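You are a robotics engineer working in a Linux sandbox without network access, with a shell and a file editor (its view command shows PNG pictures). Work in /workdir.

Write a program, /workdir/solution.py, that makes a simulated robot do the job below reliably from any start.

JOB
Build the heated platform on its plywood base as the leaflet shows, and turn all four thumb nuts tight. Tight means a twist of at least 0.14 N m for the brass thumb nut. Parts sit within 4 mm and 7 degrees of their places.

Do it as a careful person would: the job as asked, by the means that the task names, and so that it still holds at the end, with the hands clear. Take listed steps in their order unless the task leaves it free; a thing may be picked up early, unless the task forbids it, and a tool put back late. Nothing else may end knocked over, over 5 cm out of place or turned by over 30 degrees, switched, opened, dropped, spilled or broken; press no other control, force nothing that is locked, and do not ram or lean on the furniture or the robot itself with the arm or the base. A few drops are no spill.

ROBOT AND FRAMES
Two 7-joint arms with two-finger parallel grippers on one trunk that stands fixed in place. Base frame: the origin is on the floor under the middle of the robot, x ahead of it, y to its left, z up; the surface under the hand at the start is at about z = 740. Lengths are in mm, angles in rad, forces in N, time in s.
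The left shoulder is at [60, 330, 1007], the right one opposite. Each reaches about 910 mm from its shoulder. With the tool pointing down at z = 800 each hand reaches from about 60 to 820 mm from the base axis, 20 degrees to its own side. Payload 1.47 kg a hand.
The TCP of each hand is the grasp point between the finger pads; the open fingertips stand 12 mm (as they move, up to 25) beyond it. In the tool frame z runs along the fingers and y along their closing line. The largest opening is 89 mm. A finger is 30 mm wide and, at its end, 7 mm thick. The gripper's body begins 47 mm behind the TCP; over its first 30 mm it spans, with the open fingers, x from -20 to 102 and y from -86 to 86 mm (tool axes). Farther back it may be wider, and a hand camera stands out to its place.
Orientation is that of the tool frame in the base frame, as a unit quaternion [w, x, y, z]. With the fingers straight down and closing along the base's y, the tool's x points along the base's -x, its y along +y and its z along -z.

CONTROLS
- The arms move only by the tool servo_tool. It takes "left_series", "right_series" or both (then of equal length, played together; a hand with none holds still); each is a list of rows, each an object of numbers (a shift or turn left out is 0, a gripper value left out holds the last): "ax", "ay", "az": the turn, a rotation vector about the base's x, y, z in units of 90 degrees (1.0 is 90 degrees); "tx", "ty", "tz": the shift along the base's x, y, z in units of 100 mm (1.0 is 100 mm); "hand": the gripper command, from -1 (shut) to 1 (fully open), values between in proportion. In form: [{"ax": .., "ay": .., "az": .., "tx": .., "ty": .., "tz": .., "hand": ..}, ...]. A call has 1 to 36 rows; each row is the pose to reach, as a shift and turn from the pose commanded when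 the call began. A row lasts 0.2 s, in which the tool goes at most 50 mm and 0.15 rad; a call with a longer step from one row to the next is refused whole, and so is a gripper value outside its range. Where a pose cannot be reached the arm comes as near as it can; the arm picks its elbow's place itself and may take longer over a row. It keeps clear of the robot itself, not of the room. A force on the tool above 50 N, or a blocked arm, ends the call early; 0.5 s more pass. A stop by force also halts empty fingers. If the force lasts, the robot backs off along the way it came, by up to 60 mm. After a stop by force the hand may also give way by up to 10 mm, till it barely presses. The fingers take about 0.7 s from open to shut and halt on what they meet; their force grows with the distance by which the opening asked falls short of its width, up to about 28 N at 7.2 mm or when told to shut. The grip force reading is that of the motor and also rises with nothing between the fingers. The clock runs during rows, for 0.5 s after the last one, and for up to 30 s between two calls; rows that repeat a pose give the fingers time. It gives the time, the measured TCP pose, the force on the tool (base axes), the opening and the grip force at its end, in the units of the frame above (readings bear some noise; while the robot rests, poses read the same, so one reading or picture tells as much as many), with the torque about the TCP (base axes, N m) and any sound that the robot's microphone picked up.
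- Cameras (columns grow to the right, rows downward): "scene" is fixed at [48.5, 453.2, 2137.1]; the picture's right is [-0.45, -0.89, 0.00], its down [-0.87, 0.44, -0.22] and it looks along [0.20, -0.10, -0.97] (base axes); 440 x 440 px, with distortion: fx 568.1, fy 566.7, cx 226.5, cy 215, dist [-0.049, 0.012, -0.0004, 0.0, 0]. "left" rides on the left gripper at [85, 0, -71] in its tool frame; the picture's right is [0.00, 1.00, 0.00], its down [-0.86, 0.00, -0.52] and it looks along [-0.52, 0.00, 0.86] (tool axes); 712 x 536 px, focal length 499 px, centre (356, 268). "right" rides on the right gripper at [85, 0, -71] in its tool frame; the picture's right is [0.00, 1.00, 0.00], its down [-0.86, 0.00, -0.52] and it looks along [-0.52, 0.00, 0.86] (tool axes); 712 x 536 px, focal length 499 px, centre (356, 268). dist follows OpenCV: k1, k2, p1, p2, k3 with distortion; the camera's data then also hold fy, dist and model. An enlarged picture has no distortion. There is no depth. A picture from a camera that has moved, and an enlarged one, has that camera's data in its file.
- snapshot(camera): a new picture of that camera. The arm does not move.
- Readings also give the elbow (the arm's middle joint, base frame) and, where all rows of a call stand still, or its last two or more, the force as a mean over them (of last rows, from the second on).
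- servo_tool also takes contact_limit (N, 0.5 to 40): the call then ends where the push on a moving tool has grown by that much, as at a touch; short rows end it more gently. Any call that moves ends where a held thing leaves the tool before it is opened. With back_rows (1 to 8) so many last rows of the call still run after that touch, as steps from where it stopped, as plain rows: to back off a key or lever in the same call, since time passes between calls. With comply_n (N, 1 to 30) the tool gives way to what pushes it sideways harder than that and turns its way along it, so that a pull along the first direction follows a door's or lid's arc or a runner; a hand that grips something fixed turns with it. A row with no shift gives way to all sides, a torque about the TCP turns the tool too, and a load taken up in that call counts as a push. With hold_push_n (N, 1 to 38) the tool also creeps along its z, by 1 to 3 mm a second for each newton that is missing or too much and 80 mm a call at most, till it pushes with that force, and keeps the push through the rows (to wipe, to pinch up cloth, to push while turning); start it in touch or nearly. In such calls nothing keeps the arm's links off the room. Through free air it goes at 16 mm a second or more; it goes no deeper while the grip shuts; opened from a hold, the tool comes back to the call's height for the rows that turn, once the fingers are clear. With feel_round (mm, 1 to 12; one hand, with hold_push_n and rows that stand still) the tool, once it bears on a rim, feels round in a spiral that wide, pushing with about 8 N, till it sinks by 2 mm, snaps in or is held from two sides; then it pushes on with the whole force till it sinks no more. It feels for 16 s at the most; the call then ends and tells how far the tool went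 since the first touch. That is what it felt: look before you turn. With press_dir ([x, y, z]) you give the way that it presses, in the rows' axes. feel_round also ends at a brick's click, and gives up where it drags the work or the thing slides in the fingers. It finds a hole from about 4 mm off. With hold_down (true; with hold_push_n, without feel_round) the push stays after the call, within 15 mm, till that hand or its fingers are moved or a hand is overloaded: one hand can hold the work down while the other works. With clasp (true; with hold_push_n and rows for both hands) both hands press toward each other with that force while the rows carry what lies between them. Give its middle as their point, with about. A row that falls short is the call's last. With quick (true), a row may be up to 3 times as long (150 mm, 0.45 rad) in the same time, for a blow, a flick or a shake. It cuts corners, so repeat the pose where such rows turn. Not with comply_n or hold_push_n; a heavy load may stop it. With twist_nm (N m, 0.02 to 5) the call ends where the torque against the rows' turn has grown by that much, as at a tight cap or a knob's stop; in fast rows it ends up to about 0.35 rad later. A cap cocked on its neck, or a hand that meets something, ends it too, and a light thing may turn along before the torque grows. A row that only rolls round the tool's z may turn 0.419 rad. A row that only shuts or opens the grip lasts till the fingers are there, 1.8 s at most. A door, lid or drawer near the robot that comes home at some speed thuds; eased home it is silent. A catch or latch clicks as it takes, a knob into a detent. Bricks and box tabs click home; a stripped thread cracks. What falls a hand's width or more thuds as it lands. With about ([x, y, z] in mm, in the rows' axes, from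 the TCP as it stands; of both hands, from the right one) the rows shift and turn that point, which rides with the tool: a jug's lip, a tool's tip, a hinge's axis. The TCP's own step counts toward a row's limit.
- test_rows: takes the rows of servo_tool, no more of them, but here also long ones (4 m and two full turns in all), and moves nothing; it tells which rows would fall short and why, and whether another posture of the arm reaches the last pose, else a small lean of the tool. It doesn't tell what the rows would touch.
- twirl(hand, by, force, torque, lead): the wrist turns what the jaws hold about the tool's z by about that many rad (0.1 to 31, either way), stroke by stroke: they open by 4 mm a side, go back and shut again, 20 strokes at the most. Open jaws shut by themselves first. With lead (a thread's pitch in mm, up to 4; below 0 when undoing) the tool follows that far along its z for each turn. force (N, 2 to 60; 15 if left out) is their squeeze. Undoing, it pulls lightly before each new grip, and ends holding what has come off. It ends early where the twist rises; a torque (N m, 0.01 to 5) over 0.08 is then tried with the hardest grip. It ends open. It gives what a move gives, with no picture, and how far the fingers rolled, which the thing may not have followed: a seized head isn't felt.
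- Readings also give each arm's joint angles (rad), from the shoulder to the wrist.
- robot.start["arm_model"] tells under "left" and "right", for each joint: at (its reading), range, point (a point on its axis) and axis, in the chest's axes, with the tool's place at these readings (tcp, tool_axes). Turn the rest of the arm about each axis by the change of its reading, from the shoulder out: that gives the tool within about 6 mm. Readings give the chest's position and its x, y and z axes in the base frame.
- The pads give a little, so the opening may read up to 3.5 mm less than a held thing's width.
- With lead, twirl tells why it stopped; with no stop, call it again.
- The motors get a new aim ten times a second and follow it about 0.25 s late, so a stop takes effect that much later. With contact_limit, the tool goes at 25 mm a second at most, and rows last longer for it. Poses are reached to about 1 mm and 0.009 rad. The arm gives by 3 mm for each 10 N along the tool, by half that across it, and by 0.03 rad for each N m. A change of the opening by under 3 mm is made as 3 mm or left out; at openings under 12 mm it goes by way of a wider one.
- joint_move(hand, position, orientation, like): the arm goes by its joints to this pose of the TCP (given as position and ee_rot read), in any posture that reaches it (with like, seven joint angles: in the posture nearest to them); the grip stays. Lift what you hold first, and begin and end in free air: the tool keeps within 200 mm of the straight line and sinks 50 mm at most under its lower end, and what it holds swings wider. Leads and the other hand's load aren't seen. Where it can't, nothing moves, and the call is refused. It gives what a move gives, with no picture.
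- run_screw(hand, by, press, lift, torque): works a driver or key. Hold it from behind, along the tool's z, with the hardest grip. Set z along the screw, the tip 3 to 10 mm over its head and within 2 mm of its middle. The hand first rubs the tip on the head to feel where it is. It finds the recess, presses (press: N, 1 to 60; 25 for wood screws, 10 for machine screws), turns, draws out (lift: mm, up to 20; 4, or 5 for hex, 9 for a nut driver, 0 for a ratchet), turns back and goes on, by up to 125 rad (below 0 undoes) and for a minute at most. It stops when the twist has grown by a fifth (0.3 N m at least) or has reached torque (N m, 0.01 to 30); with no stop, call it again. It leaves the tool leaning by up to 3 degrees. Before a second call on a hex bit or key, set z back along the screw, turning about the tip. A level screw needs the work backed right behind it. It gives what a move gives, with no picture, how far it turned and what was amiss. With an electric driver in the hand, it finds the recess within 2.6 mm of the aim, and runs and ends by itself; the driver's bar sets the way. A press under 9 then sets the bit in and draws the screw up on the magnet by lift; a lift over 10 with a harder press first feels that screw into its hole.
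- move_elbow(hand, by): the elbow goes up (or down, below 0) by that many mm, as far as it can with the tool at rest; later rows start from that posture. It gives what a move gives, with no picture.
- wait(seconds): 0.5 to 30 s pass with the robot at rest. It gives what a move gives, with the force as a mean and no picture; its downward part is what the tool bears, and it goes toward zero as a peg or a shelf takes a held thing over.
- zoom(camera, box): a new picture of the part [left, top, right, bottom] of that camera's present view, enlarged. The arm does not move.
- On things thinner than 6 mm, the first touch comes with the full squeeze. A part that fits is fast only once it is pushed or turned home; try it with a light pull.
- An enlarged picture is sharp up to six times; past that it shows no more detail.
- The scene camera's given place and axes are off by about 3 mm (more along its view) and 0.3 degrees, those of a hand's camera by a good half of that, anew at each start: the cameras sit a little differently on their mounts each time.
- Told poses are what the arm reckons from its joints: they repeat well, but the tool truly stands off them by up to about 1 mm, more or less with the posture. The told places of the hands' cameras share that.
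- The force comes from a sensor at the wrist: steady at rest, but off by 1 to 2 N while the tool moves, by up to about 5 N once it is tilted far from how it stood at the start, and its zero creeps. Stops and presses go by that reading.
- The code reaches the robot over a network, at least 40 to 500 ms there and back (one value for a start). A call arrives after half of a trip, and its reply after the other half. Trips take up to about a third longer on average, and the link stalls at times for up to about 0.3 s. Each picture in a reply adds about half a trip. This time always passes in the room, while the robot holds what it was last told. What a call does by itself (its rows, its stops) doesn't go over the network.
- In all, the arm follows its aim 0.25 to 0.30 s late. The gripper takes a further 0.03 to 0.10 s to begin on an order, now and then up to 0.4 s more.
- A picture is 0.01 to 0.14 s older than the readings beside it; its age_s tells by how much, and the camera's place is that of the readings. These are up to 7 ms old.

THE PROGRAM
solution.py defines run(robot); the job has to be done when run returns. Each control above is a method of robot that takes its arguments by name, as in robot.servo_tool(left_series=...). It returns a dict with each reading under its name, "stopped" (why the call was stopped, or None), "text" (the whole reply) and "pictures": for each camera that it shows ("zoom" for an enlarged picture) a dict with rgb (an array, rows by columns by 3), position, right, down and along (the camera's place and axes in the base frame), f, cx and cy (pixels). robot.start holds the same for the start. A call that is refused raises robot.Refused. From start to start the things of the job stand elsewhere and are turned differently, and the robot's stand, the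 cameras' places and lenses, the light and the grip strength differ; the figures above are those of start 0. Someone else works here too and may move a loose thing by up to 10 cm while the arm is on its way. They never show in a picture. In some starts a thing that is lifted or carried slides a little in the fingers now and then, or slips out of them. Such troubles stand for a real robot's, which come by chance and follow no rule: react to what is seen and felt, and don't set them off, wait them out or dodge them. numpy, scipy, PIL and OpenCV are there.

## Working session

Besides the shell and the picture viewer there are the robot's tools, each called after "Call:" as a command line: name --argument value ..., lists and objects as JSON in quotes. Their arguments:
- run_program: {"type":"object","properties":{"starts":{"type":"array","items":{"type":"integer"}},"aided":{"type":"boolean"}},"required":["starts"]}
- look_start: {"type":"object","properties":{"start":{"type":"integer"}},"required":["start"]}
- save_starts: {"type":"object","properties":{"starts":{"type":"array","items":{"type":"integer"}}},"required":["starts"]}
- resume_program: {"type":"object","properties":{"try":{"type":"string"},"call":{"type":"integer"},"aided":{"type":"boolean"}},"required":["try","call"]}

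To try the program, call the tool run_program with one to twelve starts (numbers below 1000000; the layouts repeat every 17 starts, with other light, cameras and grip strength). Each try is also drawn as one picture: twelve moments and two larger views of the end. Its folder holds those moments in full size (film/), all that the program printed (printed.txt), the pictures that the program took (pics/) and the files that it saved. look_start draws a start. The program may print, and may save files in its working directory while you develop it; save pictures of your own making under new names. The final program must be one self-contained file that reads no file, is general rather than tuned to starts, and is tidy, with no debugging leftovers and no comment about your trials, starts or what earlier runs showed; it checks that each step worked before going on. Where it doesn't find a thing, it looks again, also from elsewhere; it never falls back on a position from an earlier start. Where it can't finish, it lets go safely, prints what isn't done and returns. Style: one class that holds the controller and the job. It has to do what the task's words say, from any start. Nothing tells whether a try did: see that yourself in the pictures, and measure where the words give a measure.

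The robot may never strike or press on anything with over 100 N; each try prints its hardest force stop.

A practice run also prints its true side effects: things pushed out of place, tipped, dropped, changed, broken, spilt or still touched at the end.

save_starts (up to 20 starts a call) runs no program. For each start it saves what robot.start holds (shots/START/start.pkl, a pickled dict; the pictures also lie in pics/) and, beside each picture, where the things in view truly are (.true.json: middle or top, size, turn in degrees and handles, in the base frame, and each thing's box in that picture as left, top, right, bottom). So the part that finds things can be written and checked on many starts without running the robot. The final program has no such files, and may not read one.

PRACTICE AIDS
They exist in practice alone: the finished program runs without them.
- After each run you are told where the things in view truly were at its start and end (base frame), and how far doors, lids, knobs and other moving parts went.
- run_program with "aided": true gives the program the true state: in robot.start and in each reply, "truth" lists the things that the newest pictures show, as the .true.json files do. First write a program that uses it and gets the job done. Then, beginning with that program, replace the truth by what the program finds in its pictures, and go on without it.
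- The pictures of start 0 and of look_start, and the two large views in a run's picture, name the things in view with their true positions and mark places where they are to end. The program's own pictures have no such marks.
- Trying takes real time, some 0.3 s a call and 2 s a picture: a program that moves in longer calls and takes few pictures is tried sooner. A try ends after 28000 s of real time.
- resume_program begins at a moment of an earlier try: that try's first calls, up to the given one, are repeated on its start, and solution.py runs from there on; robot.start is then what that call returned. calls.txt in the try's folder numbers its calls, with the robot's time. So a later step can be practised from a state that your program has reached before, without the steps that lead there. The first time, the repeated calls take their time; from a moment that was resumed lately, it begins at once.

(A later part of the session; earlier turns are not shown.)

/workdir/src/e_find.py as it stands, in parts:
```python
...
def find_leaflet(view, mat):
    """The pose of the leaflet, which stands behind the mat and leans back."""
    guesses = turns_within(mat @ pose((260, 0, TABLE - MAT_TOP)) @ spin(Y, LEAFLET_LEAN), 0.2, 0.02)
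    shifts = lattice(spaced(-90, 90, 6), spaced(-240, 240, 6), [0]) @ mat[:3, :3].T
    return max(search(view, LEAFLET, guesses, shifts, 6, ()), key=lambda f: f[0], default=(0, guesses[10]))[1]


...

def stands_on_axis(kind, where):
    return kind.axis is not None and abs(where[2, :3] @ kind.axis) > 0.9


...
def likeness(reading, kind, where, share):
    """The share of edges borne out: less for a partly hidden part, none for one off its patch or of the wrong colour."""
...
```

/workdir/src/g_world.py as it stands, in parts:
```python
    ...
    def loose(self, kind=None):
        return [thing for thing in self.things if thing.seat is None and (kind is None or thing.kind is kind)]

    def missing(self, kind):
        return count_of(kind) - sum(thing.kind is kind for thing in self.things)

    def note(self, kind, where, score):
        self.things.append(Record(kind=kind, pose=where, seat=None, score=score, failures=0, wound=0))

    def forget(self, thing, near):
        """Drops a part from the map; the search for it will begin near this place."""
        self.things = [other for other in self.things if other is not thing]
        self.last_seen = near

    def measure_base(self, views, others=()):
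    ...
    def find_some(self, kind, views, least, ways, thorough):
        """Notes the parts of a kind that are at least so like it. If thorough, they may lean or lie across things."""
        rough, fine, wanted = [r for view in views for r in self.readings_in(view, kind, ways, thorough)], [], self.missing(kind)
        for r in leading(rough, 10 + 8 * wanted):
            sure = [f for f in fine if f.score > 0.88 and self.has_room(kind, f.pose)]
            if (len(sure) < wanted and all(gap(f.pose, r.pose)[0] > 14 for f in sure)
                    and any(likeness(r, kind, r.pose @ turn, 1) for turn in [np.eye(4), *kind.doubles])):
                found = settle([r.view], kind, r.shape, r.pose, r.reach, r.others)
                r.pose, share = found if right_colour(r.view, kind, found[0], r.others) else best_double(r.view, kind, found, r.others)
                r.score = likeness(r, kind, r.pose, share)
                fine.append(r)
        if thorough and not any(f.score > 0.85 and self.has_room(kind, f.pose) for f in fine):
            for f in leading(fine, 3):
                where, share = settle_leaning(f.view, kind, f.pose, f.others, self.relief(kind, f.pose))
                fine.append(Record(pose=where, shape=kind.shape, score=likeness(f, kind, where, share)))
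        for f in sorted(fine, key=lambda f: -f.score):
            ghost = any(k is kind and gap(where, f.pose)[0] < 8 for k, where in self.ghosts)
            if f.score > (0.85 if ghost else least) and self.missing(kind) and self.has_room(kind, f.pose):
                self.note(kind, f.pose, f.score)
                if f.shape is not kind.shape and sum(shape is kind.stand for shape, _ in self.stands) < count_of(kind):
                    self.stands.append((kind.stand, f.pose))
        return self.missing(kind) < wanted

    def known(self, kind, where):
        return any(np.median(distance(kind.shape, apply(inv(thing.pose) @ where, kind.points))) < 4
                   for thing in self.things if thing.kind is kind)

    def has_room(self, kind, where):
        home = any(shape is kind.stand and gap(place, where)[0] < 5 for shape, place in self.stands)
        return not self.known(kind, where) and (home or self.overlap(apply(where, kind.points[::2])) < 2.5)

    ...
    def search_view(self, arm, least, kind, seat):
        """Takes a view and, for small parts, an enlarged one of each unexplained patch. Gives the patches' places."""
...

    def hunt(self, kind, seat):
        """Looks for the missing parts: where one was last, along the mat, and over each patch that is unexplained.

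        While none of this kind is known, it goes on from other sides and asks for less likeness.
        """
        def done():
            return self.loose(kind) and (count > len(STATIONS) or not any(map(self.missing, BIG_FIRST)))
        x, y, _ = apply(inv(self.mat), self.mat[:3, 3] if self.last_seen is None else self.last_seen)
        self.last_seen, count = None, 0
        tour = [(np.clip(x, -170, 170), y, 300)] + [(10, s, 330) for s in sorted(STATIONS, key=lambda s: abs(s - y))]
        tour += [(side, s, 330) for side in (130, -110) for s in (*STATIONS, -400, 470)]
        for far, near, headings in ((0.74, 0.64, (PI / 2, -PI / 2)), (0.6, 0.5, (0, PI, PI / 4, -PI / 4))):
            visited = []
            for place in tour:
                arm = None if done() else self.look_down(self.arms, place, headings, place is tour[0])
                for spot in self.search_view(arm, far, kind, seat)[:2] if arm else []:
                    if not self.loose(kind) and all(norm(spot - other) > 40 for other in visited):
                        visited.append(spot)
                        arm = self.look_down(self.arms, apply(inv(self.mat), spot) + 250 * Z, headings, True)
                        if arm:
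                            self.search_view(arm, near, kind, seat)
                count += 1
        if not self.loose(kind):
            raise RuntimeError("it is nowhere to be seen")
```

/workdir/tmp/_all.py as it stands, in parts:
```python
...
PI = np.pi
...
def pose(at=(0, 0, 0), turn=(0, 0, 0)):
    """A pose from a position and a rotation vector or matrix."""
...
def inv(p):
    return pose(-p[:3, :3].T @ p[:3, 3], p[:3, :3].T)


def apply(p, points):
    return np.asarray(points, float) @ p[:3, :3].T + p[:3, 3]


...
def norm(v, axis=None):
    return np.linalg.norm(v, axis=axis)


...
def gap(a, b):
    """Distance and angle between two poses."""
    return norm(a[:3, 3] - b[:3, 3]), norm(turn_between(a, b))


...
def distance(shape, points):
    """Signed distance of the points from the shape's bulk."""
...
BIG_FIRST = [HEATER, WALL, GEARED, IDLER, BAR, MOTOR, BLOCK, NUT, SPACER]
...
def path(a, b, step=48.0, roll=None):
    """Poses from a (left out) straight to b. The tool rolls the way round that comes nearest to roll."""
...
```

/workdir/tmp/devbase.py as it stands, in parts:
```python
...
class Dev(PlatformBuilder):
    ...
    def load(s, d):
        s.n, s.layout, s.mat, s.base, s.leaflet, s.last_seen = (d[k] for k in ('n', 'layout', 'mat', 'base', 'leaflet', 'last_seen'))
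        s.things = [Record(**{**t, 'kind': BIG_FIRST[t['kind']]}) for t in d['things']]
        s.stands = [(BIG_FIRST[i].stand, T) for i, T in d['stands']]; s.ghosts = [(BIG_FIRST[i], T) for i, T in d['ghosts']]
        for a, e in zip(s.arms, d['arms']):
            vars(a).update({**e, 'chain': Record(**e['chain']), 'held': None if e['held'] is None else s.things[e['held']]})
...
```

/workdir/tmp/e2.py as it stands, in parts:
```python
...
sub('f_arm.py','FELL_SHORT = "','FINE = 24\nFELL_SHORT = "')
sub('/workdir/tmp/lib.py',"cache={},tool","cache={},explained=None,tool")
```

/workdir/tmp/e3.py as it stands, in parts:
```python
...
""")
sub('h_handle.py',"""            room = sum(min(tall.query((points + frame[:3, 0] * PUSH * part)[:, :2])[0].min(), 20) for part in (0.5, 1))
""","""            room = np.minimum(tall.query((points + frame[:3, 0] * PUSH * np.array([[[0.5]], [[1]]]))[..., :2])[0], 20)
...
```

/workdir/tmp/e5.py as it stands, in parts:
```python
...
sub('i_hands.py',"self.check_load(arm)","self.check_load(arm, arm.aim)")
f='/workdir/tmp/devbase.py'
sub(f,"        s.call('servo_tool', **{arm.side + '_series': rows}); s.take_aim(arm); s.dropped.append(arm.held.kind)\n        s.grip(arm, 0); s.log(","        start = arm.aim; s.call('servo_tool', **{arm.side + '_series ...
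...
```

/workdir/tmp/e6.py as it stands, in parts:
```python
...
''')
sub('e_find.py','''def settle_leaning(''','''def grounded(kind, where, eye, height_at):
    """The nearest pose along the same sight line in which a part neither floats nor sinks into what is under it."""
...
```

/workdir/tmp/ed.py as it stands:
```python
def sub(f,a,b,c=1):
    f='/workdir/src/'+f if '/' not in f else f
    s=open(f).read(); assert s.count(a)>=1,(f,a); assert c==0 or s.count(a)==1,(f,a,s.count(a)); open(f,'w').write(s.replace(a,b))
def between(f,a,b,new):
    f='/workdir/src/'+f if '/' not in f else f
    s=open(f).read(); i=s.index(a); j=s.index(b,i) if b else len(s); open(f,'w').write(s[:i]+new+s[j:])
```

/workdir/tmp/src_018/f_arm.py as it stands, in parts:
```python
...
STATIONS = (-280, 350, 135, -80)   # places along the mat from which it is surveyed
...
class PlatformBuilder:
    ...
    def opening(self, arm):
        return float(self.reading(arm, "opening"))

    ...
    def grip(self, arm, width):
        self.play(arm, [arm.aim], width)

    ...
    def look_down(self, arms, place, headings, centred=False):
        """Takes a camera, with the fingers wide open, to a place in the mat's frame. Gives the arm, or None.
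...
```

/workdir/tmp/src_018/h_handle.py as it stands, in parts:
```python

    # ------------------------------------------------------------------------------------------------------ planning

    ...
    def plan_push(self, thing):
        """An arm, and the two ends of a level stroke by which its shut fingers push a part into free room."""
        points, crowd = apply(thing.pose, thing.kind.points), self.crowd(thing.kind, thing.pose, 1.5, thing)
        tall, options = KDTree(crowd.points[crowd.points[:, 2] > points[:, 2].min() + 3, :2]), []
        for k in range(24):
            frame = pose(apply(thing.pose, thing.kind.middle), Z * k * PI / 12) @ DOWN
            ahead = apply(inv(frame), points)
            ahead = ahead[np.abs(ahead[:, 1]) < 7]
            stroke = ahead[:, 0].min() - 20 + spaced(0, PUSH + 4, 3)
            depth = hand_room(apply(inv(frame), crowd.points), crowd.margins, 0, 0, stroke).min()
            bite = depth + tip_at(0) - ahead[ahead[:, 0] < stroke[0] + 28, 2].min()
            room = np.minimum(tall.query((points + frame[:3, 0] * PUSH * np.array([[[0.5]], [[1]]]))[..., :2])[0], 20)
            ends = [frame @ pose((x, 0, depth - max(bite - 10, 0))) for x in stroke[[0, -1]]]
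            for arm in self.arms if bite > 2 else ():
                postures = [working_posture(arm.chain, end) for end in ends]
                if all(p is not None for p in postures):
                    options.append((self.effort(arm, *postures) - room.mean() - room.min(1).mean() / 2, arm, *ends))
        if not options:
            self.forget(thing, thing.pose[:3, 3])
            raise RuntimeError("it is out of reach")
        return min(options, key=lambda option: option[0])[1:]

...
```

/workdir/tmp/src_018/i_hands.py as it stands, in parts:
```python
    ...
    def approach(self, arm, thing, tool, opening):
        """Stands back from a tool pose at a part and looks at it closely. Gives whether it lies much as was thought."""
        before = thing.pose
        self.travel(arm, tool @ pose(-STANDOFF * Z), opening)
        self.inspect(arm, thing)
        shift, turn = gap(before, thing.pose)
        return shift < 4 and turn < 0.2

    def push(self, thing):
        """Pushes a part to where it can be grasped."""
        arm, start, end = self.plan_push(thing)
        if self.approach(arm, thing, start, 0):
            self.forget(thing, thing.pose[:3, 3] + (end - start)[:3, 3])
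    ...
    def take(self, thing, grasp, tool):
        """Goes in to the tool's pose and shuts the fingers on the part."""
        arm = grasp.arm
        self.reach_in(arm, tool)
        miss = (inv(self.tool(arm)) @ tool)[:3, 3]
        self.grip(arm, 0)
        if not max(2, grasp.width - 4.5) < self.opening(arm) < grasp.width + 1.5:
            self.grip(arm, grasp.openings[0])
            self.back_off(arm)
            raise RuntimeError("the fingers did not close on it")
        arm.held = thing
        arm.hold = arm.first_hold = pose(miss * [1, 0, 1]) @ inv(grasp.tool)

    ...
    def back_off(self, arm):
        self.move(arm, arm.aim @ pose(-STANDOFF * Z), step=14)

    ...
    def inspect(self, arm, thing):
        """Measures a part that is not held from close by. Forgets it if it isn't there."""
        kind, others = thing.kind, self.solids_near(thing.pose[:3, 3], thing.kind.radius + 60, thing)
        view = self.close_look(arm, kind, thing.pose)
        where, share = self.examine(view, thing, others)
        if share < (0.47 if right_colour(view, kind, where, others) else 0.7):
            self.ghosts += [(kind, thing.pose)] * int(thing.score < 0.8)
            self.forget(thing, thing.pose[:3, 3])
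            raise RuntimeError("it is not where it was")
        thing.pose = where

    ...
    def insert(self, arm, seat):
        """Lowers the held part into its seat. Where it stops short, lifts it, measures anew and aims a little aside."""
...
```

```bash
cd /workdir && cat tmp/ed.py && cat tmp/t7.py tmp/t45.py tmp/t49.py && cat tmp/lib.py && grep -n "last_seen" src/*.py tmp/devbase.py | cut -c1-170
```

```text
def sub(f,a,b,c=1):
    f='/workdir/src/'+f if '/' not in f else f
    s=open(f).read(); assert s.count(a)>=1,(f,a); assert c==0 or s.count(a)==1,(f,a,s.count(a)); open(f,'w').write(s.replace(a,b))
def between(f,a,b,new):
    f='/workdir/src/'+f if '/' not in f else f
    s=open(f).read(); i=s.index(a); j=s.index(b,i) if b else len(s); open(f,'w').write(s[:i]+new+s[j:])
from lib import *
NAME={'platform wall':WALL,'clamp bar':BAR,'idler roller':IDLER,'geared roller':GEARED,'nylon spacer':SPACER,'bearing block':BLOCK,'platform heater':HEATER,'roller motor':MOTOR}
if __name__=='__main__':
  ims=[]
  for s in map(int,sys.argv[1:]):
    b=fresh(s); b.find_layout(); vs=survey(s); t=time.time()
    b.map_out(vs)
    print(s,'time %.0f'%(time.time()-t),(b.mat[:2,3]-offs[s]).round(1),(b.base[:2,3]-offs[s]).round(1),'missing',[k.name for k in BIG_FIRST if b.missing(k)],' '.join('%s%.2f'%(t.kind.name.split()[-1][:3],t.score)+('' if t.pose[2,2]>.995 else '/%.0f'%np.degrees(np.arccos(t.pose[2,2]))) for t in b.things if t.score<.8 or t.pose[2,2]<.995),len(b.stands))
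    dump(b,f'world{s}.pkl')
    for t in json.load(open(f'/workdir/shots/{s}/pics/000_scene.true.json'))['things']:
        k=NAME.get(t['name'])
        if k:
            e=min([(norm(apply(x.pose,k.middle)-t['centre']),x.score) for x in b.things if x.kind is k],default=(99,0))
            if e[0]>3: print('   off',t['name'],t['centre'],t['tilt'],np.round(e,2))
from lib import *
import re
NAMES={k.name:k for k in BIG_FIRST}
def replay(run,n,kind):
    v=rv(run,n); b=restore(v.state); b.close_look=lambda *a:v
    c=[t for t in b.things if t.kind is kind]
    th=min(c,key=lambda t:norm(project(v,apply(t.pose,kind.middle))-v.size/2)+gap(t.pose,v.tool)[0]*3); before=th.pose
    try: b.inspect(b.arms[0],th)
    except RuntimeError as e: return v,b,th,before,None
    return v,b,th,before,th.pose
if __name__=='__main__':
  for run in sys.argv[1:]:
    cnt=0; t0=time.time()
    for l in open(f'/workdir/runs/{run}/log.txt'):
        m=re.match(r'\[(\d+) \d+s\]   inspect ([a-z ]+) \[(.*?)\] r\[(.*?)\]',l)
        if not m: continue
        n=int(m[1]); kind=NAMES[m[2]]; old=pose(np.fromstring(m[3],sep=' '),np.radians(np.fromstring(m[4],sep=' ')))
        v,b,th,before,new=replay(run,n,kind); cnt+=1
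        if new is None: print(run,n,kind.name,'gone', 'old same' if gap(old,before)[0]<0.02 else 'OLD FOUND'); continue
        d=gap(aligned(kind,old,new),old)
        if d[0]>0.7 or d[1]>0.04: print(run,n,kind.name,'old',fp(old),'new',fp(new),np.round(d,2))
    print(run,cnt,'%.0fs'%(time.time()-t0))
from lib import *
import _all
NAMES={k.name:k for k in BIG_FIRST}
def cases(run,only):
  for n,name,k,at in drops(run):
    if only not in name and only!='all': continue
    kind=NAMES[name]; ns=[x for x in vns(run) if x>n]; c=None; tried=0
    for m in ns[:14]:
        T=tr(run,m,name.split()[-1])
        if not T: continue
        if c is None: t=min(T,key=lambda t:norm(np.array(t['centre'])-at)); c=np.array(t['centre'],float)
        v=rv(run,m); b=restore(v.state)
        if not b.missing(kind) or any(gap(x.pose,pose(c))[0]<25 for x in b.things if x.kind is kind): break
        if v.f>520: continue
        d=np.array([np.cos(np.radians(t['yaw'])),np.sin(np.radians(t['yaw'])),0])*kind.radius*.8*kind.big
        if shows(v,np.array([c+d*f for f in np.linspace(-1,1,7)])).mean()<0.99: continue
        yield n,m,kind,t,c,v,b
        tried+=1
        if tried>1: break
if __name__=='__main__':

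  for run in sys.argv[2:]:
    for n,m,kind,t,c,v,b in cases(run,sys.argv[1]):
        old=list(b.things); t0=time.time()
        b.find_parts([v],0.8,[kind]); t1=time.time(); b.find_parts([v],0.64,[kind],thorough=True)
        new=[x for x in b.things if all(x is not o for o in old)]
        print(run[4:],m,kind.name,t['centre'],t['yaw'],t['tilt'],','.join(f"{x.score:.2f}/{norm(apply(x.pose,kind.middle)-c):.0f}" for x in new) or '-',f'({t1-t0:.0f}+{time.time()-t1:.0f}s)',flush=True)
import sys,pickle,glob,os
_src=''.join(open(f).read() for f in sorted(glob.glob('/workdir/src/[a-y]_*.py')))
if open('/workdir/tmp/_all.py').read()!=_src: open('/workdir/tmp/_all.py','w').write(_src)
sys.path.insert(0,'/workdir/tmp')
from _all import *
np.set_printoptions(precision=3,suppress=True,linewidth=170)
def pic(f):
    d=pickle.load(open(f,'rb'))
    return list(d['pictures'].values())[0] if 'pictures' in d else d
def rect(v,T,xr,yr,ppm=4,grid=10):
    "rectify on plane z=0 of frame T; columns along x, rows along -y"
    xs=np.arange(xr[0],xr[1],1/ppm); ys=np.arange(yr[1],yr[0],-1/ppm)
    P=np.stack([*np.meshgrid(xs,ys),np.zeros((len(ys),len(xs)))],-1)
    im=cv2.remap(v.rgb,project(v,apply(T,P)).astype(np.float32),None,cv2.INTER_CUBIC)[...,::-1].copy()
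    ov=im.copy()
    for x in np.arange(np.ceil(xr[0]/grid)*grid,xr[1],grid):
        u=int(round((x-xr[0])*ppm)); cv2.line(ov,(u,0),(u,9999),(0,255,0),1); cv2.putText(im,f'{x:g}',(u+1,10),0,0.35,(0,0,255),1);cv2.putText(ov,f'{x:g}',(u+1,10),0,0.35,(0,0,255),1)
    for y in np.arange(np.ceil(yr[0]/grid)*grid,yr[1],grid):
        u=int(round((yr[1]-y)*ppm)); cv2.line(ov,(0,u),(9999,u),(0,255,0),1); cv2.putText(im,f'{y:g}',(0,u-1),0,0.35,(0,0,255),1);cv2.putText(ov,f'{y:g}',(0,u-1),0,0.35,(0,0,255),1)
    return cv2.addWeighted(im,0.7,ov,0.3,0)
def draw(v,items,im=None,col=(0,255,0)):
    im=v.rgb[...,::-1].copy() if im is None else im
    for sh,T in items:
        _,px,_=edges_in(v,sh,T)
        for p in px: cv2.circle(im,(int(p[0]*8),int(p[1]*8)),8,col,-1,cv2.LINE_AA,3)
    return im
def mont(ims,cols,out='/workdir/tmp/a.png',scale=1):
    ims=[cv2.resize(i,None,fx=scale,fy=scale,interpolation=cv2.INTER_AREA) if scale!=1 else i for i in ims]
    H=max(i.shape[0] for i in ims);W=max(i.shape[1] for i in ims)
    ims=[np.pad(i,((0,H-i.shape[0]),(0,W-i.shape[1]),(0,0))) for i in ims]
    while len(ims)%cols: ims.append(ims[0]*0)
    cv2.imwrite(out,np.vstack([np.hstack(ims[i:i+cols]) for i in range(0,len(ims),cols)]))
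def bundle(make,par,groups,poses,fixed=(),reach=(2,1.2,0.7,0.4,0.3),pspread=(2,2,2,.006,.006,.006),dspread=2.0):
    """fit dims par (dict) of shape make(par) with one pose per group of views"""
    par=dict(par); par0=dict(par); keys=[k for k in par if k not in fixed]; poses=[p.copy() for p in poses]; p0=[p.copy() for p in poses]
    alle=all_edges
    for rc in reach:
      for rep in range(2):
        sh=make(par); shs=[]
        for k in keys:
            e=1e-4; s=make({**par,k:par[k]+e})
            if len(s.points)!=len(sh.points): e=-e; s=make({**par,k:par[k]+e})
            shs.append((s,e))
        A=[];b=[];w=[];wd=[];n=len(keys)+6*len(groups)
        for gi,g in enumerate(groups):
            T=poses[gi]
            for v in g:
                eye=apply(inv(T),v.eye); P,tg=alle(sh,eye); m=~hides(sh,eye,P,-0.12); W=apply(T,P); m&=shows(v,W)
                if not m.any(): continue
                W=W[m]; px=project(v,W); al=unit(project(v,W+0.1*tg[m]@T[:3,:3].T)-px); nr=al[:,::-1]*[-1,1]
                sc=scale_at(v,W.mean(0)); width=max(rc*sc,2.5); off,cl,_=nearest_steps(v,px,nr,width)
                mv=np.stack([project(v,W+0.01*d)-px for d in np.eye(3)],-1)/0.01; sl=np.einsum('ni,nij->nj',nr,mv)
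                J=np.zeros((len(W),n))
                for j,(s,e) in enumerate(shs):
                    Q=alle(s,eye)[0]
                    if len(Q)==len(P): J[:,j]=np.sum(sl*(apply(T,Q[m])-W),1)/e
                J[:,len(keys)+6*gi:len(keys)+6*gi+6]=np.c_[sl,np.cross(W-T[:3,3],sl)]
                A.append(J/sc);b.append(off/sc);w.append(cl/((0.6/sc)**2+0.05**2));wd.append(np.full(len(W),width/2.5/sc))
        A=np.vstack(A);b,w,wd=map(np.concatenate,(b,w,wd))
        pr=np.r_[np.full(len(keys),1/dspread**2),np.tile(1/np.square(pspread),len(groups))]
        pull=np.r_[[par0[k]-par[k] for k in keys],np.concatenate([np.r_[a[:3,3]-T[:3,3],turn_between(T,a)] for a,T in zip(p0,poses)])]*pr
        x=np.zeros(n)
        for _ in range(4):
            r=w/(1+((b-A@x)/wd)**2)**2; H=A.T@(r[:,None]*A)+np.diag(pr); x=np.linalg.solve(H,A.T@(r*b)+pull)
        for j,k in enumerate(keys): par[k]+=x[j]
        for gi,T in enumerate(poses):
            c=x[len(keys)+6*gi:][:6]; poses[gi]=pose(T[:3,3]+c[:3],pose(turn=c[3:])[:3,:3]@T[:3,:3])
    sd=np.sqrt(np.diag(np.linalg.inv(H)))
    print(' '.join(f'{k}={par[k]:.2f}({sd[j]:.2f})' for j,k in enumerate(keys)), '| med res %.3f'%np.median(np.abs((b-A@x)[w>0])))
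    return par,poses


def tview(p):
    v=view_of(p); v.tool=pose(p['tool'][:3,3],v.camera[:3,:3]@CAMERA[:3,:3].T); o=round(p['opening']*2)/2
    v.screens=[(fingers(o),v.tool,.4),(knuckles(o),v.tool,0)]; return seen_from(v,v.tool@CAMERA)
import time,json
offs=[(0,0),(100,-50),(0,-100),(100,100),(50,0),(150,0),(100,-100),(100,100),(100,-100),(100,50),(100,50),(200,50),(0,0),(200,-50),(150,50),(50,-50),(100,50)]
def survey(s):
    d=glob.glob(f'/workdir/runs/00[89]_start{s}')[0]; out=[]
    for ks in ((0,),(1,2,3)):
        own=[tview(pic(f'{d}/sv{k}.pkl')) for k in ks]; C=true_camera(own); out+=[seen_from(v,v.tool@C) for v in own]
    return out
def fresh(s,cls=PlatformBuilder):
    st=pickle.load(open(f'/workdir/shots/{s}/start.pkl','rb')); return cls(Record(start=st,Refused=KeyError))
def dump(b,f):
    K=BIG_FIRST.index if 0 else (lambda k:[i for i,x in enumerate(BIG_FIRST) if x is k][0])
    pickle.dump(dict(mat=b.mat,base=b.base,leaflet=b.leaflet,things=[(K(t.kind),t.pose,t.score) for t in b.things],stands=[([i for i,k in enumerate(BIG_FIRST) if k.stand is sh][0],T) for sh,T in b.stands]),open(f,'wb'))
def world(s):
    b=fresh(s); d=pickle.load(open(f'/workdir/tmp/world{s}.pkl','rb')); b.mat,b.base,b.leaflet=d['mat'],d['base'],d['leaflet']
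    b.things=[Record(kind=BIG_FIRST[i],pose=T,score=sc,seat=None,failures=0) for i,T,sc in d['things']]; b.stands=[(BIG_FIRST[i].stand,T) for i,T in d['stands']]
    return b
def rv(run,n):
    d=pickle.load(open(f'/workdir/runs/{run}/v/{n}.pkl','rb')); rgb=cv2.imread(f'/workdir/runs/{run}/v/{n}.png')[...,::-1].copy(); o=round(d['opening']*2)/2
    v=Record(camera=d['camera'],eye=d['camera'][:3,3],f=d['f'],rgb=rgb,size=np.array(rgb.shape[1::-1]),centre=d['centre'],cache={},explained=None,tool=d['tool'],side=d['side'],state=d['state'],opening=d['opening'])
    v.screens=[(fingers(o),v.tool,.4),(knuckles(o),v.tool,0)]; return v
def restore(d,s=None):
    b=fresh(d['layout'] if s is None else s)
    b.mat,b.base,b.leaflet,b.last_seen=(d[k] for k in ('mat','base','leaflet','last_seen'))
    b.things=[Record(**{**t,'kind':BIG_FIRST[t['kind']]}) for t in d['things']]
    b.stands=[(BIG_FIRST[i].stand,T) for i,T in d['stands']]
    for a,e in zip(b.arms,d['arms']): vars(a).update({**e,'chain':Record(**e['chain']),'held':None if e['held'] is None else b.things[e['held']]})
    return b
def truth(s,name):
    return [t for f in sorted(glob.glob(f'/workdir/shots/{s}/pics/*.true.json')) for t in json.load(open(f))['things'] if name in t['name']]
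def fp(p): return f"{p[:3, 3]} r{np.degrees(Rotation.from_matrix(p[:3, :3]).as_rotvec())}"
def tr(run,n,name):
    t=pickle.load(open(f'/workdir/runs/{run}/v/{n}.pkl','rb')).get('truth') or []
    t=t['things'] if isinstance(t,dict) else t
    return [x for x in t if name in x['name'] and 'centre' in x]
def vns(run): return sorted(int(os.path.basename(f)[:-4]) for f in glob.glob(f'/workdir/runs/{run}/v/*.pkl'))
def drops(run):
    import re
    for l in open(f'/workdir/runs/{run}/log.txt'):
        m=re.match(r'\[(\d+) \d+s\] DROP ([a-z ]+) (\d+) from \[(.*?)\] at \[(.*?)\]',l)
        if m: yield int(m[1]),m[2],int(m[3]),np.fromstring(m[5],sep=' ')
src/f_arm.py:24:        self.mat = self.base = self.leaflet = self.last_seen = None
src/g_world.py:53:        self.last_seen = near
src/g_world.py:92:        self.leaflet, self.last_seen = find_leaflet(view, self.mat), self.mat[:3, 3]
src/g_world.py:177:                    self.forget(thing, self.last_seen)
src/g_world.py:211:        x, y, _ = apply(inv(self.mat), self.mat[:3, 3] if self.last_seen is None else self.last_seen)
src/g_world.py:212:        self.last_seen, count = None, 0
src/i_hands.py:303:        if self.last_seen is not None or not self.loose(kind):
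tmp/devbase.py:56:        return dict(n=s.n, layout=getattr(s, 'layout', 0), mat=s.mat, base=s.base, leaflet=s.leaflet, last_seen=s.last_seen, things=[{**vars(t), 'kind':
tmp/devbase.py:60:        s.n, s.layout, s.mat, s.base, s.leaflet, s.last_seen = (d[k] for k in ('n', 'layout', 'mat', 'base', 'leaflet', 'last_seen'))
```

```bash
cd /workdir && cat > tmp/p1.py <<'EOF'
import sys; sys.path.insert(0,'/workdir/tmp')
from ed import *
sub('f_arm.py','''        self.mat = self.base = self.leaflet = self.last_seen = None
        self.things, self.stands, self.ghosts = [], [], []
''','''        self.mat = self.base = self.leaflet = None
        self.things, self.stands, self.ghosts = [], [], []
        self.last_seen, self.hunt_due = {}, True
''')
sub('g_world.py','''failures=0, wound=0))

    def forget(self, thing, near):
        """Drops a part from the map; the search for it will begin near this place."""
        self.things = [other for other in self.things if other is not thing]
        self.last_seen = near
''','''failures=0, drifts=0, wound=0))

    def forget(self, thing, near=None):
        """Drops a part from the map; the search for it will begin where it was, or near a given place."""
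        self.things = [other for other in self.things if other is not thing]
        self.last_seen[thing.kind.name], self.hunt_due = thing.pose[:3, 3] if near is None else near, True

    def disbelieve(self, thing):
        """Forgets a part that proved not to be there. A weak reading of it stays as a ghost, to be taken up less readily."""
        self.ghosts += [(thing.kind, thing.pose)] * int(thing.score < 0.88)
        self.forget(thing)
''')
sub('g_world.py','self.leaflet, self.last_seen = find_leaflet(view, self.mat), self.mat[:3, 3]','self.leaflet = find_leaflet(view, self.mat)')
sub('g_world.py','''            ghost = any(k is kind and gap(where, f.pose)[0] < 8 for k, where in self.ghosts)
            if f.score > (0.85 if ghost else least) and self.missing(kind) and self.has_room(kind, f.pose):''',
'''            ghosts = sum(k is kind and coincide(kind, where, f.pose) for k, where in self.ghosts)
            if f.score > least + 0.15 * ghosts and self.missing(kind) and self.has_room(kind, f.pose):''')
sub('g_world.py','''        return any(np.median(distance(kind.shape, apply(inv(thing.pose) @ where, kind.points))) < 4
                   for thing in self.things if thing.kind is kind)
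''','''        return any(coincide(kind, thing.pose, where) for thing in self.things if thing.kind is kind)
''')
sub('e_find.py','''def stands_on_axis(''','''def coincide(kind, a, b):
    return np.median(distance(kind.shape, apply(inv(a) @ b, kind.points))) < 4


def stands_on_axis(''')
sub('g_world.py','self.forget(thing, self.last_seen)','self.forget(thing)')
between('g_world.py','    def hunt(self, kind, seat):','    # ------------------------------------------------------------------------------------------------------ planning','''    def hunt(self, kind, seat):
        """Looks for the missing parts: where they were last, along the mat, and over each patch that is unexplained.

        While none of this kind is known, it goes on from other sides and asks for less likeness.
        """
        def lost():
            return [k.name for k in BIG_FIRST if self.missing(k)]
        def search_from(place, centred):
            arm = self.look_down(self.arms, place, headings, centred)
            return self.search_view(arm, near if centred else far, kind, seat) if arm else []
        first = [apply(inv(self.mat), self.last_seen[name]) for name in lost() if name in self.last_seen]
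        tour = [(np.clip(x, -170, 170), y, 300) for x, y, _ in first]
        tour += [(10, y, 330) for y in sorted(STATIONS, key=lambda y: abs(y - first[0][1]) if first else 0)]
        enough = len(tour)
        tour += [(x, y, 330) for x in (130, -110) for y in (*STATIONS, -400, 470)]
        for far, near, headings in ((0.68, 0.64, (PI / 2, -PI / 2)), (0.6, 0.5, (0, PI, PI / 4, -PI / 4))):
            visited = []
            for k, place in enumerate(tour):
                if not lost() or self.loose(kind) and k >= enough:
                    break
                for spot in search_from(place, k < len(first))[:2]:
                    if lost() and all(norm(spot - other) > 40 for other in visited):
                        visited.append(spot)
                        search_from(apply(inv(self.mat), spot) + 270 * Z, True)
            enough = 0
        self.hunt_due = False
        if not self.loose(kind):
            raise RuntimeError("it is nowhere to be seen")

''')
sub('h_handle.py','self.forget(thing, thing.pose[:3, 3])','self.forget(thing)')
sub('i_hands.py','''        shift, turn = gap(before, thing.pose)
        return shift < 4 and turn < 0.2
''','''        shift, turn = gap(before, thing.pose)
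        thing.drifts = 0 if shift < 4 and turn < 0.2 else thing.drifts + 1
        if thing.drifts > 2:
            self.disbelieve(thing)
            raise RuntimeError("it cannot be made out")
        return not thing.drifts
''')
sub('i_hands.py','''            self.grip(arm, grasp.openings[0])
            self.back_off(arm)
            raise RuntimeError("the fingers did not close on it")''','''            if self.opening(arm) < 2 and all(other.held is not thing for other in self.arms):
                self.disbelieve(thing)
            self.grip(arm, grasp.openings[0])
            self.back_off(arm)
            raise RuntimeError("the fingers did not close on it")''')
sub('i_hands.py','''            self.ghosts += [(kind, thing.pose)] * int(thing.score < 0.8)
            self.forget(thing, thing.pose[:3, 3])
''','''            self.disbelieve(thing)
''')
sub('i_hands.py','''        self.forget(thing, thing.pose[:3, 3])

    # ---''','''        self.forget(thing)

    # ---''')
sub('i_hands.py','if self.last_seen is not None or not self.loose(kind):','if self.hunt_due or not self.loose(kind):')
sub('/workdir/tmp/devbase.py','last_seen=s.last_seen, things','last_seen=dict(s.last_seen), hunt_due=s.hunt_due, things')
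sub('/workdir/tmp/devbase.py',"        s.things = [Record(**{**t, 'kind'","        s.hunt_due = d.get('hunt_due', False); s.last_seen = s.last_seen if isinstance(s.last_seen, dict) else {}\n        s.things = [Record(**{'drifts': 0, **t, 'kind'")
sub('/workdir/tmp/lib.py',"    b.things=[Record(**{**t,'kind'","    b.last_seen=b.last_seen if isinstance(b.last_seen,dict) else {}\n    b.things=[Record(**{'drifts':0,**t,'kind'")
sub('/workdir/tmp/lib.py',"seat=None,failures=0)","seat=None,failures=0,drifts=0)")
EOF
python3 tmp/p1.py && ./mk tmp/efull.py && grep -n "forget(" src/*.py | cut -c1-150; W=200 ./lg 018_start63 84 92 | cut -c1-260;  W=200 ./lg 018_start66 41 49 | cut -c1-260
```

```text
[86 269s] HUNT ['motor', 'spacer'] -> [] [('spacer', '[326.64 635.07 760.65] r[0. -0. -0.]', 1.0, 'tr[0.36 -0.07 0.35] yaw 0.0 tilt 0'), ('motor', '[363.64 -112.18 746.17] r[12.49 -3.81 26.27]', 0.77,
[86 269s] choose spacer [326.64 635.07 760.65] direct left cost 2.3 w 16 open [26.0, 22.0] tool [0. 0. 18.93] r[127.28 127.28 0.] tilts [0, 0] 1.3cpu
[88 299s] inspect spacer [326.64 635.07 760.65] r[0. -0. -0.] d[0. 0. 0.] r[0. 0. 0.] [0. 0. 0. 0. 0. 0. 0. 0. 0. 0. 0. 0. 0. 0. 0. 0. 0. 0. 0. 0.] no truth
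[88 299s] TROUBLE spacer it is not where it was 
[90 306s] HUNT ['spacer'] -> [] [('spacer', '[321.49 569.21 760.66] r[0.01 -0.01 0.]', 0.89, 'tr[-0.49 0.79 0.34] yaw -8.0 tilt 0')] 7s
[90 306s] choose spacer [321.49 569.21 760.66] direct left cost 2.2 w 16 open [26.0, 22.0] tool [0. 0. 18.93] r[127.28 127.28 0.] tilts [0, 0] 0.9cpu
[92 311s] inspect spacer [321.24 569.59 760.79] r[-0.01 -0.04 -0.01] d[-0.24 0.38 0.13] r[-0.02 -0.03 -0.01] [1. 1.] tr[-0.24 0.41 0.21] yaw -8.0 tilt 0
[41 108s] TROUBLE spacer it slipped out of the fingers 
[43 112s] HUNT ['spacer'] -> [] [('spacer', '[360.95 543.74 760.76] r[-0.06 -0.01 -0.]', 1.0, 'tr[0.05 0.26 0.24] yaw 144.0 tilt 0')] 3s
[43 112s] choose spacer [360.95 543.74 760.76] direct left cost 2.2 w 16 open [26.0, 22.0] tool [0. 0. 18.93] r[127.28 127.28 0.] tilts [0, 0] 1.7cpu
[45 118s] inspect spacer [360.95 543.74 760.76] r[-0.06 -0.01 -0.] d[0. 0. 0.] r[0. 0. 0.] [0. 0. 0. 0. 0. 0. 0. 0. 0. 0. 0. 0. 0. 0. 0. 0. 0. 0. 0. 0.] no truth
[45 118s] TROUBLE spacer it is not where it was 
[47 122s] HUNT ['spacer'] -> [] [('spacer', '[389.32 605.97 760.79] r[0.02 -0.02 -0.]', 0.98, 'tr[-0.32 0.03 0.21] yaw 163.0 tilt 0')] 4s
[47 122s] choose spacer [415.75 591.44 760.79] direct left cost 2.3 w 16 open [26.0, 22.0] tool [0. 0. 18.93] r[127.28 127.28 0.] tilts [0, 0] 0.7cpu
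[49 129s] inspect spacer [415.76 592.4 760.68] r[0.05 -0.02 -0.] d[0.01 0.96 -0.11] r[0.04 -0.02 -0.] [1. 1.] tr[0.24 -0.4 0.32] yaw 24.0 tilt 0Traceback (most recent call last):
  File "/workdir/tmp/p1.py", line 42, in <module>
    between('g_world.py','    def hunt(self, kind, seat):','    # ------------------------------------------------------------------------------------------------------ planning','''    def hunt(self, kind, seat):
    ~~~~~~~^^^^^^^^^^^^^^^^^^^^^^^^^^^^^^^^^^^^^^^^^^^^^^^^^^^^^^^^^^^^^^^^^^^^^^^^^^^^^^^^^^^^^^^^^^^^^^^^^^^^^^^^^^^^^^^^^^^^^^^^^^^^^^^^^^^^^^^^^^^^^^^^^^^^^^^^^^^^^^^^^^^^^^^^^^^^^^^^^^^^^^^^^^^^^^^^^^^^^^^^^^
            """Looks for the missing parts: where they were last, along the mat, and over each patch that is unexplained.
            ^^^^^^^^^^^^^^^^^^^^^^^^^^^^^^^^^^^^^^^^^^^^^^^^^^^^^^^^^^^^^^^^^^^^^^^^^^^^^^^^^^^^^^^^^^^^^^^^^^^^^^^^^^^^^
    ...<26 lines>...
    
    
    ''')
    ^^^^
  File "/workdir/tmp/ed.py", line 6, in between
    s=open(f).read(); i=s.index(a); j=s.index(b,i) if b else len(s); open(f,'w').write(s[:i]+new+s[j:])
                                      ~~~~~~~^^^^^
ValueError: substring not found
```

```bash
cd /workdir && python3 - <<'EOF'
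s=open('tmp/p1.py').read()
head=s[:s.index("sub('f_arm.py'")]
rest=s[s.index("between('g_world.py'"):].replace("'    # ------------------------------------------------------------------------------------------------------ planning'","None").replace('''raise RuntimeError("it is nowhere to be seen")

\'\'\')''','''raise RuntimeError("it is nowhere to be seen")
\'\'\')''')
exec(head+rest)
EOF
./mk tmp/efull.py && grep -n "forget(" src/*.py | cut -c1-150; tail -32 src/g_world.py; head -5 src/h_handle.py; cat lg
```

```text
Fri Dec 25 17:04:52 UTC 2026
src/f_arm.py:95:            self.forget(arm.held, arm.aim[:3, 3] + unit(back) * min(norm(back), 90))
src/g_world.py:50:    def forget(self, thing, near=None):
src/g_world.py:58:        self.forget(thing)
src/g_world.py:181:                    self.forget(thing)
src/h_handle.py:109:            self.forget(thing)
src/i_hands.py:20:            self.forget(thing, thing.pose[:3, 3] + (end - start)[:3, 3])
src/i_hands.py:259:        self.forget(thing)
                close = self.look(arm, np.vstack([spot + by for by in shifts_within(25, 50)]))
                self.find_parts([close], least, small, thorough=True)
        return places

    def hunt(self, kind, seat):
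        """Looks for the missing parts: where they were last, along the mat, and over each patch that is unexplained.

        While none of this kind is known, it goes on from other sides and asks for less likeness.
        """
        def lost():
            return [k.name for k in BIG_FIRST if self.missing(k)]
        def search_from(place, centred):
            arm = self.look_down(self.arms, place, headings, centred)
            return self.search_view(arm, near if centred else far, kind, seat) if arm else []
        first = [apply(inv(self.mat), self.last_seen[name]) for name in lost() if name in self.last_seen]
        tour = [(np.clip(x, -170, 170), y, 300) for x, y, _ in first]
        tour += [(10, y, 330) for y in sorted(STATIONS, key=lambda y: abs(y - first[0][1]) if first else 0)]
        enough = len(tour)
        tour += [(x, y, 330) for x in (130, -110) for y in (*STATIONS, -400, 470)]
        for far, near, headings in ((0.68, 0.64, (PI / 2, -PI / 2)), (0.6, 0.5, (0, PI, PI / 4, -PI / 4))):
            visited = []
            for k, place in enumerate(tour):
                if not lost() or self.loose(kind) and k >= enough:
                    break
                for spot in search_from(place, k < len(first))[:2]:
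                    if lost() and all(norm(spot - other) > 40 for other in visited):
                        visited.append(spot)
                        search_from(apply(inv(self.mat), spot) + 270 * Z, True)
            enough = 0
        self.hunt_due = False
        if not self.loose(kind):
            raise RuntimeError("it is nowhere to be seen")

    # ------------------------------------------------------------------------------------------------------ planning

    def crowd(self, kind, where, margin, but):
        """What a hand on a part in this pose has to keep clear of."""
#!/bin/bash
# lg run from to [all]
awk -v a=$2 -v b=$3 '{n=substr($1,2)+0; if(n>=a&&n<=b)print}' runs/$1/log.txt | grep -v STATE | { if [ -z "$4" ]; then grep -v -E '^\[[0-9]+ [0-9]+s\]      [lr] [0-9]+r .*[0-9] $'; else cat; fi; } | sed -E 's/ h9.00//; s/ +/ /g; s/\[ /[/g; s/ \]/]/g; s/\(left hand\): //; s/the force on the tool changed.*//; s/left joints allow[^|]*\|//; s/truth [a-z ]+\[/tr[/; s/.contact_limit.: /cl/; s/ T \[[^]]*\]//' | cut -c1-${W:-230}
```

```bash
cd /workdir && cp -r src tmp/src_019 && cd tmp && python3 -c "import lib" && (OMP_NUM_THREADS=1 nohup sh -c "timeout 1500 python3 t7.py 0 1 2 3 4 5 6 7 8 9 10 11 12 13 14 15 16 > o7.txt 2>&1; timeout 1500 python3 t45.py 018_start55 018_start60 018_start63 018_start66 > o45.txt 2>&1; timeout 1500 python3 t49.py all 018_start55 018_start60 018_start63 018_start66 > o49.txt 2>&1" > /dev/null 2>&1 &)
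```

```text
(no output)
```

Call:
run_program --starts '[67,79,81,82]' --aided true

```text
start 67: the program ran to its end; ended at 1276 s after 410 calls; force stops 0; side effects: none; picture: runs/019_start67/film.png
truly, at the start (base frame, mm): platform wall middle [631.0, 602.0, 767.0], turned -90.0 degrees; clamp bar middle [377.0, 457.0, 755.0], turned -120.0 degrees; idler roller middle [508.0, 505.0, 769.0], turned -90.0 degrees; platform wall middle [631.0, 78.0, 767.0], turned -90.0 degrees; clamp bar middle [385.0, 264.0, 755.0], turned -90.0 degrees; geared roller middle [513.0, 175.0, 769.0], turned -90.0 degrees; nylon spacer middle [400.0, 729.0, 761.0], turned -108.0 degrees; bearing block middle [667.0, 557.0, 751.0], turned -136.0 degrees; nylon spacer middle [503.0, 575.0, 761.0], turned 120.0 degrees; bearing block middle [402.0, 543.0, 761.0], turned -113.0 degrees; nylon spacer middle [466.0, 662.0, 761.0], turned -98.0 degrees; bearing block middle [453.0, 575.0, 761.0], turned -96.0 degrees; nylon spacer middle [421.0, 668.0, 761.0], turned -34.0 degrees; bearing block middle [432.0, 627.0, 761.0], turned 124.0 degrees; platform heater middle [539.0, 650.0, 768.0], turned -90.0 degrees; roller motor middle [392.0, 16.0, 765.0], turned -116.0 degrees
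truly, at the end (base frame, mm): platform wall middle [584.0, 352.0, 767.0], turned -90.0 degrees; clamp bar middle [476.0, 352.0, 788.0], turned -90.0 degrees; idler roller middle [522.0, 424.0, 779.0], turned -90.0 degrees; platform wall middle [460.0, 352.0, 767.0], turned -90.0 degrees; clamp bar middle [568.0, 352.0, 788.0], turned -90.0 degrees; geared roller middle [527.0, 280.0, 779.0], turned -90.0 degrees; bearing block middle [584.0, 424.0, 776.0], turned -90.0 degrees; nylon spacer middle [568.0, 399.0, 771.0], turned 94.0 degrees; bearing block middle [584.0, 280.0, 776.0], turned -90.0 degrees; nylon spacer middle [569.0, 306.0, 771.0], turned 178.0 degrees; bearing block middle [459.0, 424.0, 776.0], turned -90.0 degrees; nylon spacer middle [476.0, 398.0, 771.0], turned -88.0 degrees; bearing block middle [460.0, 280.0, 776.0], turned 90.0 degrees; platform heater middle [523.0, 352.0, 790.0], turned -90.0 degrees; roller motor middle [567.0, 251.0, 775.0], turned -90.0 degrees; brass thumb nut middle [568.0, 306.0, 800.0], turned 123.0 degrees
[10 22s] survey missing [] base [522.15 354.15 758.83] r[  0.    -0.   -89.92] real 77
The platform is built.

start 79: the program ran to its end; ended at 1216 s after 378 calls; force stops 0; side effects: none; picture: runs/019_start79/film.png
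truly, at the start (base frame, mm): platform wall middle [731.0, 602.0, 767.0], turned -90.0 degrees; clamp bar middle [645.0, 493.0, 755.0], turned 158.0 degrees; idler roller middle [608.0, 505.0, 769.0], turned -90.0 degrees; platform wall middle [731.0, 78.0, 767.0], turned -90.0 degrees; clamp bar middle [485.0, 264.0, 755.0], turned -90.0 degrees; geared roller middle [613.0, 175.0, 769.0], turned -90.0 degrees; nylon spacer middle [637.0, 560.0, 761.0], turned -98.0 degrees; bearing block middle [673.0, 575.0, 761.0], turned -90.0 degrees; nylon spacer middle [540.0, 657.0, 761.0], turned -124.0 degrees; bearing block middle [568.0, 724.0, 761.0], turned 126.0 degrees; nylon spacer middle [496.0, 623.0, 761.0], turned -34.0 degrees; bearing block middle [514.0, 583.0, 761.0], turned 174.0 degrees; nylon spacer middle [511.0, 716.0, 761.0], turned -94.0 degrees; bearing block middle [582.0, 541.0, 761.0], turned -17.0 degrees; platform heater middle [639.0, 650.0, 768.0], turned -90.0 degrees; roller motor middle [509.0, -13.0, 765.0], turned -175.0 degrees
truly, at the end (base frame, mm): platform wall middle [684.0, 352.0, 767.0], turned -90.0 degrees; clamp bar middle [668.0, 352.0, 788.0], turned 90.0 degrees; idler roller middle [623.0, 424.0, 779.0], turned -90.0 degrees; platform wall middle [560.0, 352.0, 767.0], turned -90.0 degrees; clamp bar middle [576.0, 353.0, 788.0], turned -90.0 degrees; geared roller middle [627.0, 280.0, 779.0], turned -90.0 degrees; nylon spacer middle [668.0, 398.0, 771.0], turned -120.0 degrees; bearing block middle [684.0, 425.0, 776.0], turned -90.0 degrees; nylon spacer middle [576.0, 399.0, 771.0], turned -174.0 degrees; bearing block middle [560.0, 280.0, 776.0], turned 90.0 degrees; nylon spacer middle [668.0, 307.0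, 771.0], turned -97.0 degrees; bearing block middle [560.0, 424.0, 776.0], turned 90.0 degrees; bearing block middle [684.0, 280.0, 776.0], turned -90.0 degrees; platform heater middle [622.0, 352.0, 790.0], turned -90.0 degrees; roller motor middle [667.0, 251.0, 775.0], turned -90.0 degrees; brass thumb nut middle [576.0, 306.0, 800.0], turned -72.0 degrees
[10 21s] survey missing [] base [622.65 351.28 758.94] r[  0.    -0.   -90.45] real 61
The platform is built.

start 81: the program ran to its end; ended at 1323 s after 424 calls; force stops 0; side effects: none; picture: runs/019_start81/film.png
truly, at the start (base frame, mm): platform wall middle [731.0, 502.0, 767.0], turned -90.0 degrees; clamp bar middle [507.0, 359.0, 755.0], turned -67.0 degrees; idler roller middle [608.0, 405.0, 769.0], turned -90.0 degrees; platform wall middle [731.0, -22.0, 767.0], turned -90.0 degrees; clamp bar middle [475.0, 129.0, 755.0], turned -87.0 degrees; geared roller middle [614.0, 75.0, 769.0], turned -90.0 degrees; nylon spacer middle [533.0, 472.0, 761.0], turned -40.0 degrees; bearing block middle [770.0, 430.0, 746.0], turned -130.0 degrees; nylon spacer middle [542.0, 625.0, 761.0], turned -144.0 degrees; bearing block middle [527.0, 510.0, 761.0], turned -173.0 degrees; nylon spacer middle [489.0, 585.0, 761.0], turned -90.0 degrees; bearing block middle [613.0, 439.0, 761.0], turned -46.0 degrees; nylon spacer middle [489.0, 535.0, 761.0], turned -90.0 degrees; bearing block middle [544.0, 552.0, 761.0], turned -121.0 degrees; platform heater middle [639.0, 550.0, 768.0], turned -90.0 degrees; roller motor middle [621.0, -115.0, 765.0], turned 25.0 degrees
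truly, at the end (base frame, mm): platform wall middle [684.0, 253.0, 767.0], turned -90.0 degrees; clamp bar middle [668.0, 253.0, 788.0], turned -90.0 degrees; idler roller middle [623.0, 325.0, 779.0], turned -90.0 degrees; platform wall middle [560.0, 254.0, 767.0], turned -90.0 degrees; clamp bar middle [577.0, 254.0, 788.0], turned -90.0 degrees; geared roller middle [627.0, 181.0, 779.0], turned -90.0 degrees; nylon spacer middle [668.0, 299.0, 771.0], turned -31.0 degrees; bearing block middle [560.0, 182.0, 776.0], turned 90.0 degrees; bearing block middle [684.0, 181.0, 776.0], turned 90.0 degrees; nylon spacer middle [577.0, 299.0, 771.0], turned -106.0 degrees; bearing block middle [685.0, 325.0, 776.0], turned -90.0 degrees; nylon spacer middle [668.0, 207.0, 771.0], turned -109.0 degrees; bearing block middle [560.0, 326.0, 776.0], turned -90.0 degrees; platform heater middle [622.0, 253.0, 790.0], turned -90.0 degrees; roller motor middle [667.0, 152.0, 775.0], turned -90.0 degrees; brass thumb nut middle [576.0, 299.0, 800.0], turned -120.0 degrees
[10 24s] survey missing ['bearing block'] base [623.08 252.38 758.87] r[ -0.    -0.   -89.95] real 78
[19 60s] HUNT ['bearing block'] -> [] [('bearing block', '[770.   429.8  746.57] r[83.71 39.02 38.98]', 0.98, 'truth bearing block [-0.    0.2  -0.57] yaw -130.0 tilt 90')] 36s
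The platform is built.

start 82: the program ran to its end; ended at 267 s after 140 calls; force stops 0; side effects: none; picture: runs/019_start82/film.png
truly, at the start (base frame, mm): platform wall middle [681.0, 602.0, 767.0], turned -90.0 degrees; clamp bar middle [432.0, 437.0, 755.0], turned 66.0 degrees; idler roller middle [558.0, 505.0, 769.0], turned -90.0 degrees; platform wall middle [681.0, 78.0, 767.0], turned -90.0 degrees; clamp bar middle [418.0, 205.0, 755.0], turned -170.0 degrees; geared roller middle [564.0, 175.0, 769.0], turned -90.0 degrees; nylon spacer middle [450.0, 744.0, 747.0], turned -18.0 degrees; bearing block middle [717.0, 532.0, 751.0], turned 98.0 degrees; nylon spacer middle [505.0, 612.0, 761.0], turned -66.0 degrees; bearing block middle [558.0, 553.0, 761.0], turned 174.0 degrees; nylon spacer middle [476.0, 540.0, 761.0], turned -166.0 degrees; bearing block middle [439.0, 630.0, 761.0], turned -16.0 degrees; nylon spacer middle [488.0, 680.0, 761.0], turned 62.0 degrees; bearing block middle [443.0, 575.0, 761.0], turned 0.0 degrees; platform heater middle [589.0, 650.0, 768.0], turned -90.0 degrees; roller motor middle [418.0, -43.0, 765.0], turned 145.0 degrees
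truly, at the end (base frame, mm): platform wall middle [681.0, 602.0, 767.0], turned -90.0 degrees; clamp bar middle [432.0, 437.0, 755.0], turned 66.0 degrees; idler roller middle [558.0, 505.0, 769.0], turned -90.0 degrees; platform wall middle [681.0, 78.0, 767.0], turned -90.0 degrees; geared roller middle [563.0, 175.0, 769.0], turned -90.0 degrees; nylon spacer middle [501.0, 570.0, 757.0], turned -45.0 degrees; bearing block middle [717.0, 532.0, 751.0], turned 98.0 degrees; nylon spacer middle [619.0, 307.0, 771.0], turned -125.0 degrees; bearing block middle [558.0, 553.0, 761.0], turned 174.0 degrees; nylon spacer middle [619.0, 399.0, 771.0], turned -168.0 degrees; bearing block middle [439.0, 630.0, 761.0], turned -16.0 degrees; nylon spacer middle [528.0, 399.0, 771.0], turned 6.0 degrees; bearing block middle [443.0, 575.0, 761.0], turned 0.0 degrees; platform heater middle [589.0, 650.0, 768.0], turned -90.0 degrees
[10 21s] survey missing [] base [572.3  352.26 758.81] r[ -0.     0.   -90.05] real 77
[139 264s] INSTALL spacer [ 46. -46.  11.] False 153s real 534
Not fitted: spacer, wall, wall, bearing block, bearing block, bearing block, bearing block, motor, heater, clamp bar, clamp bar, thumb nut, thumb nut, thumb nut, thumb nut, geared roller, idler roller
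```

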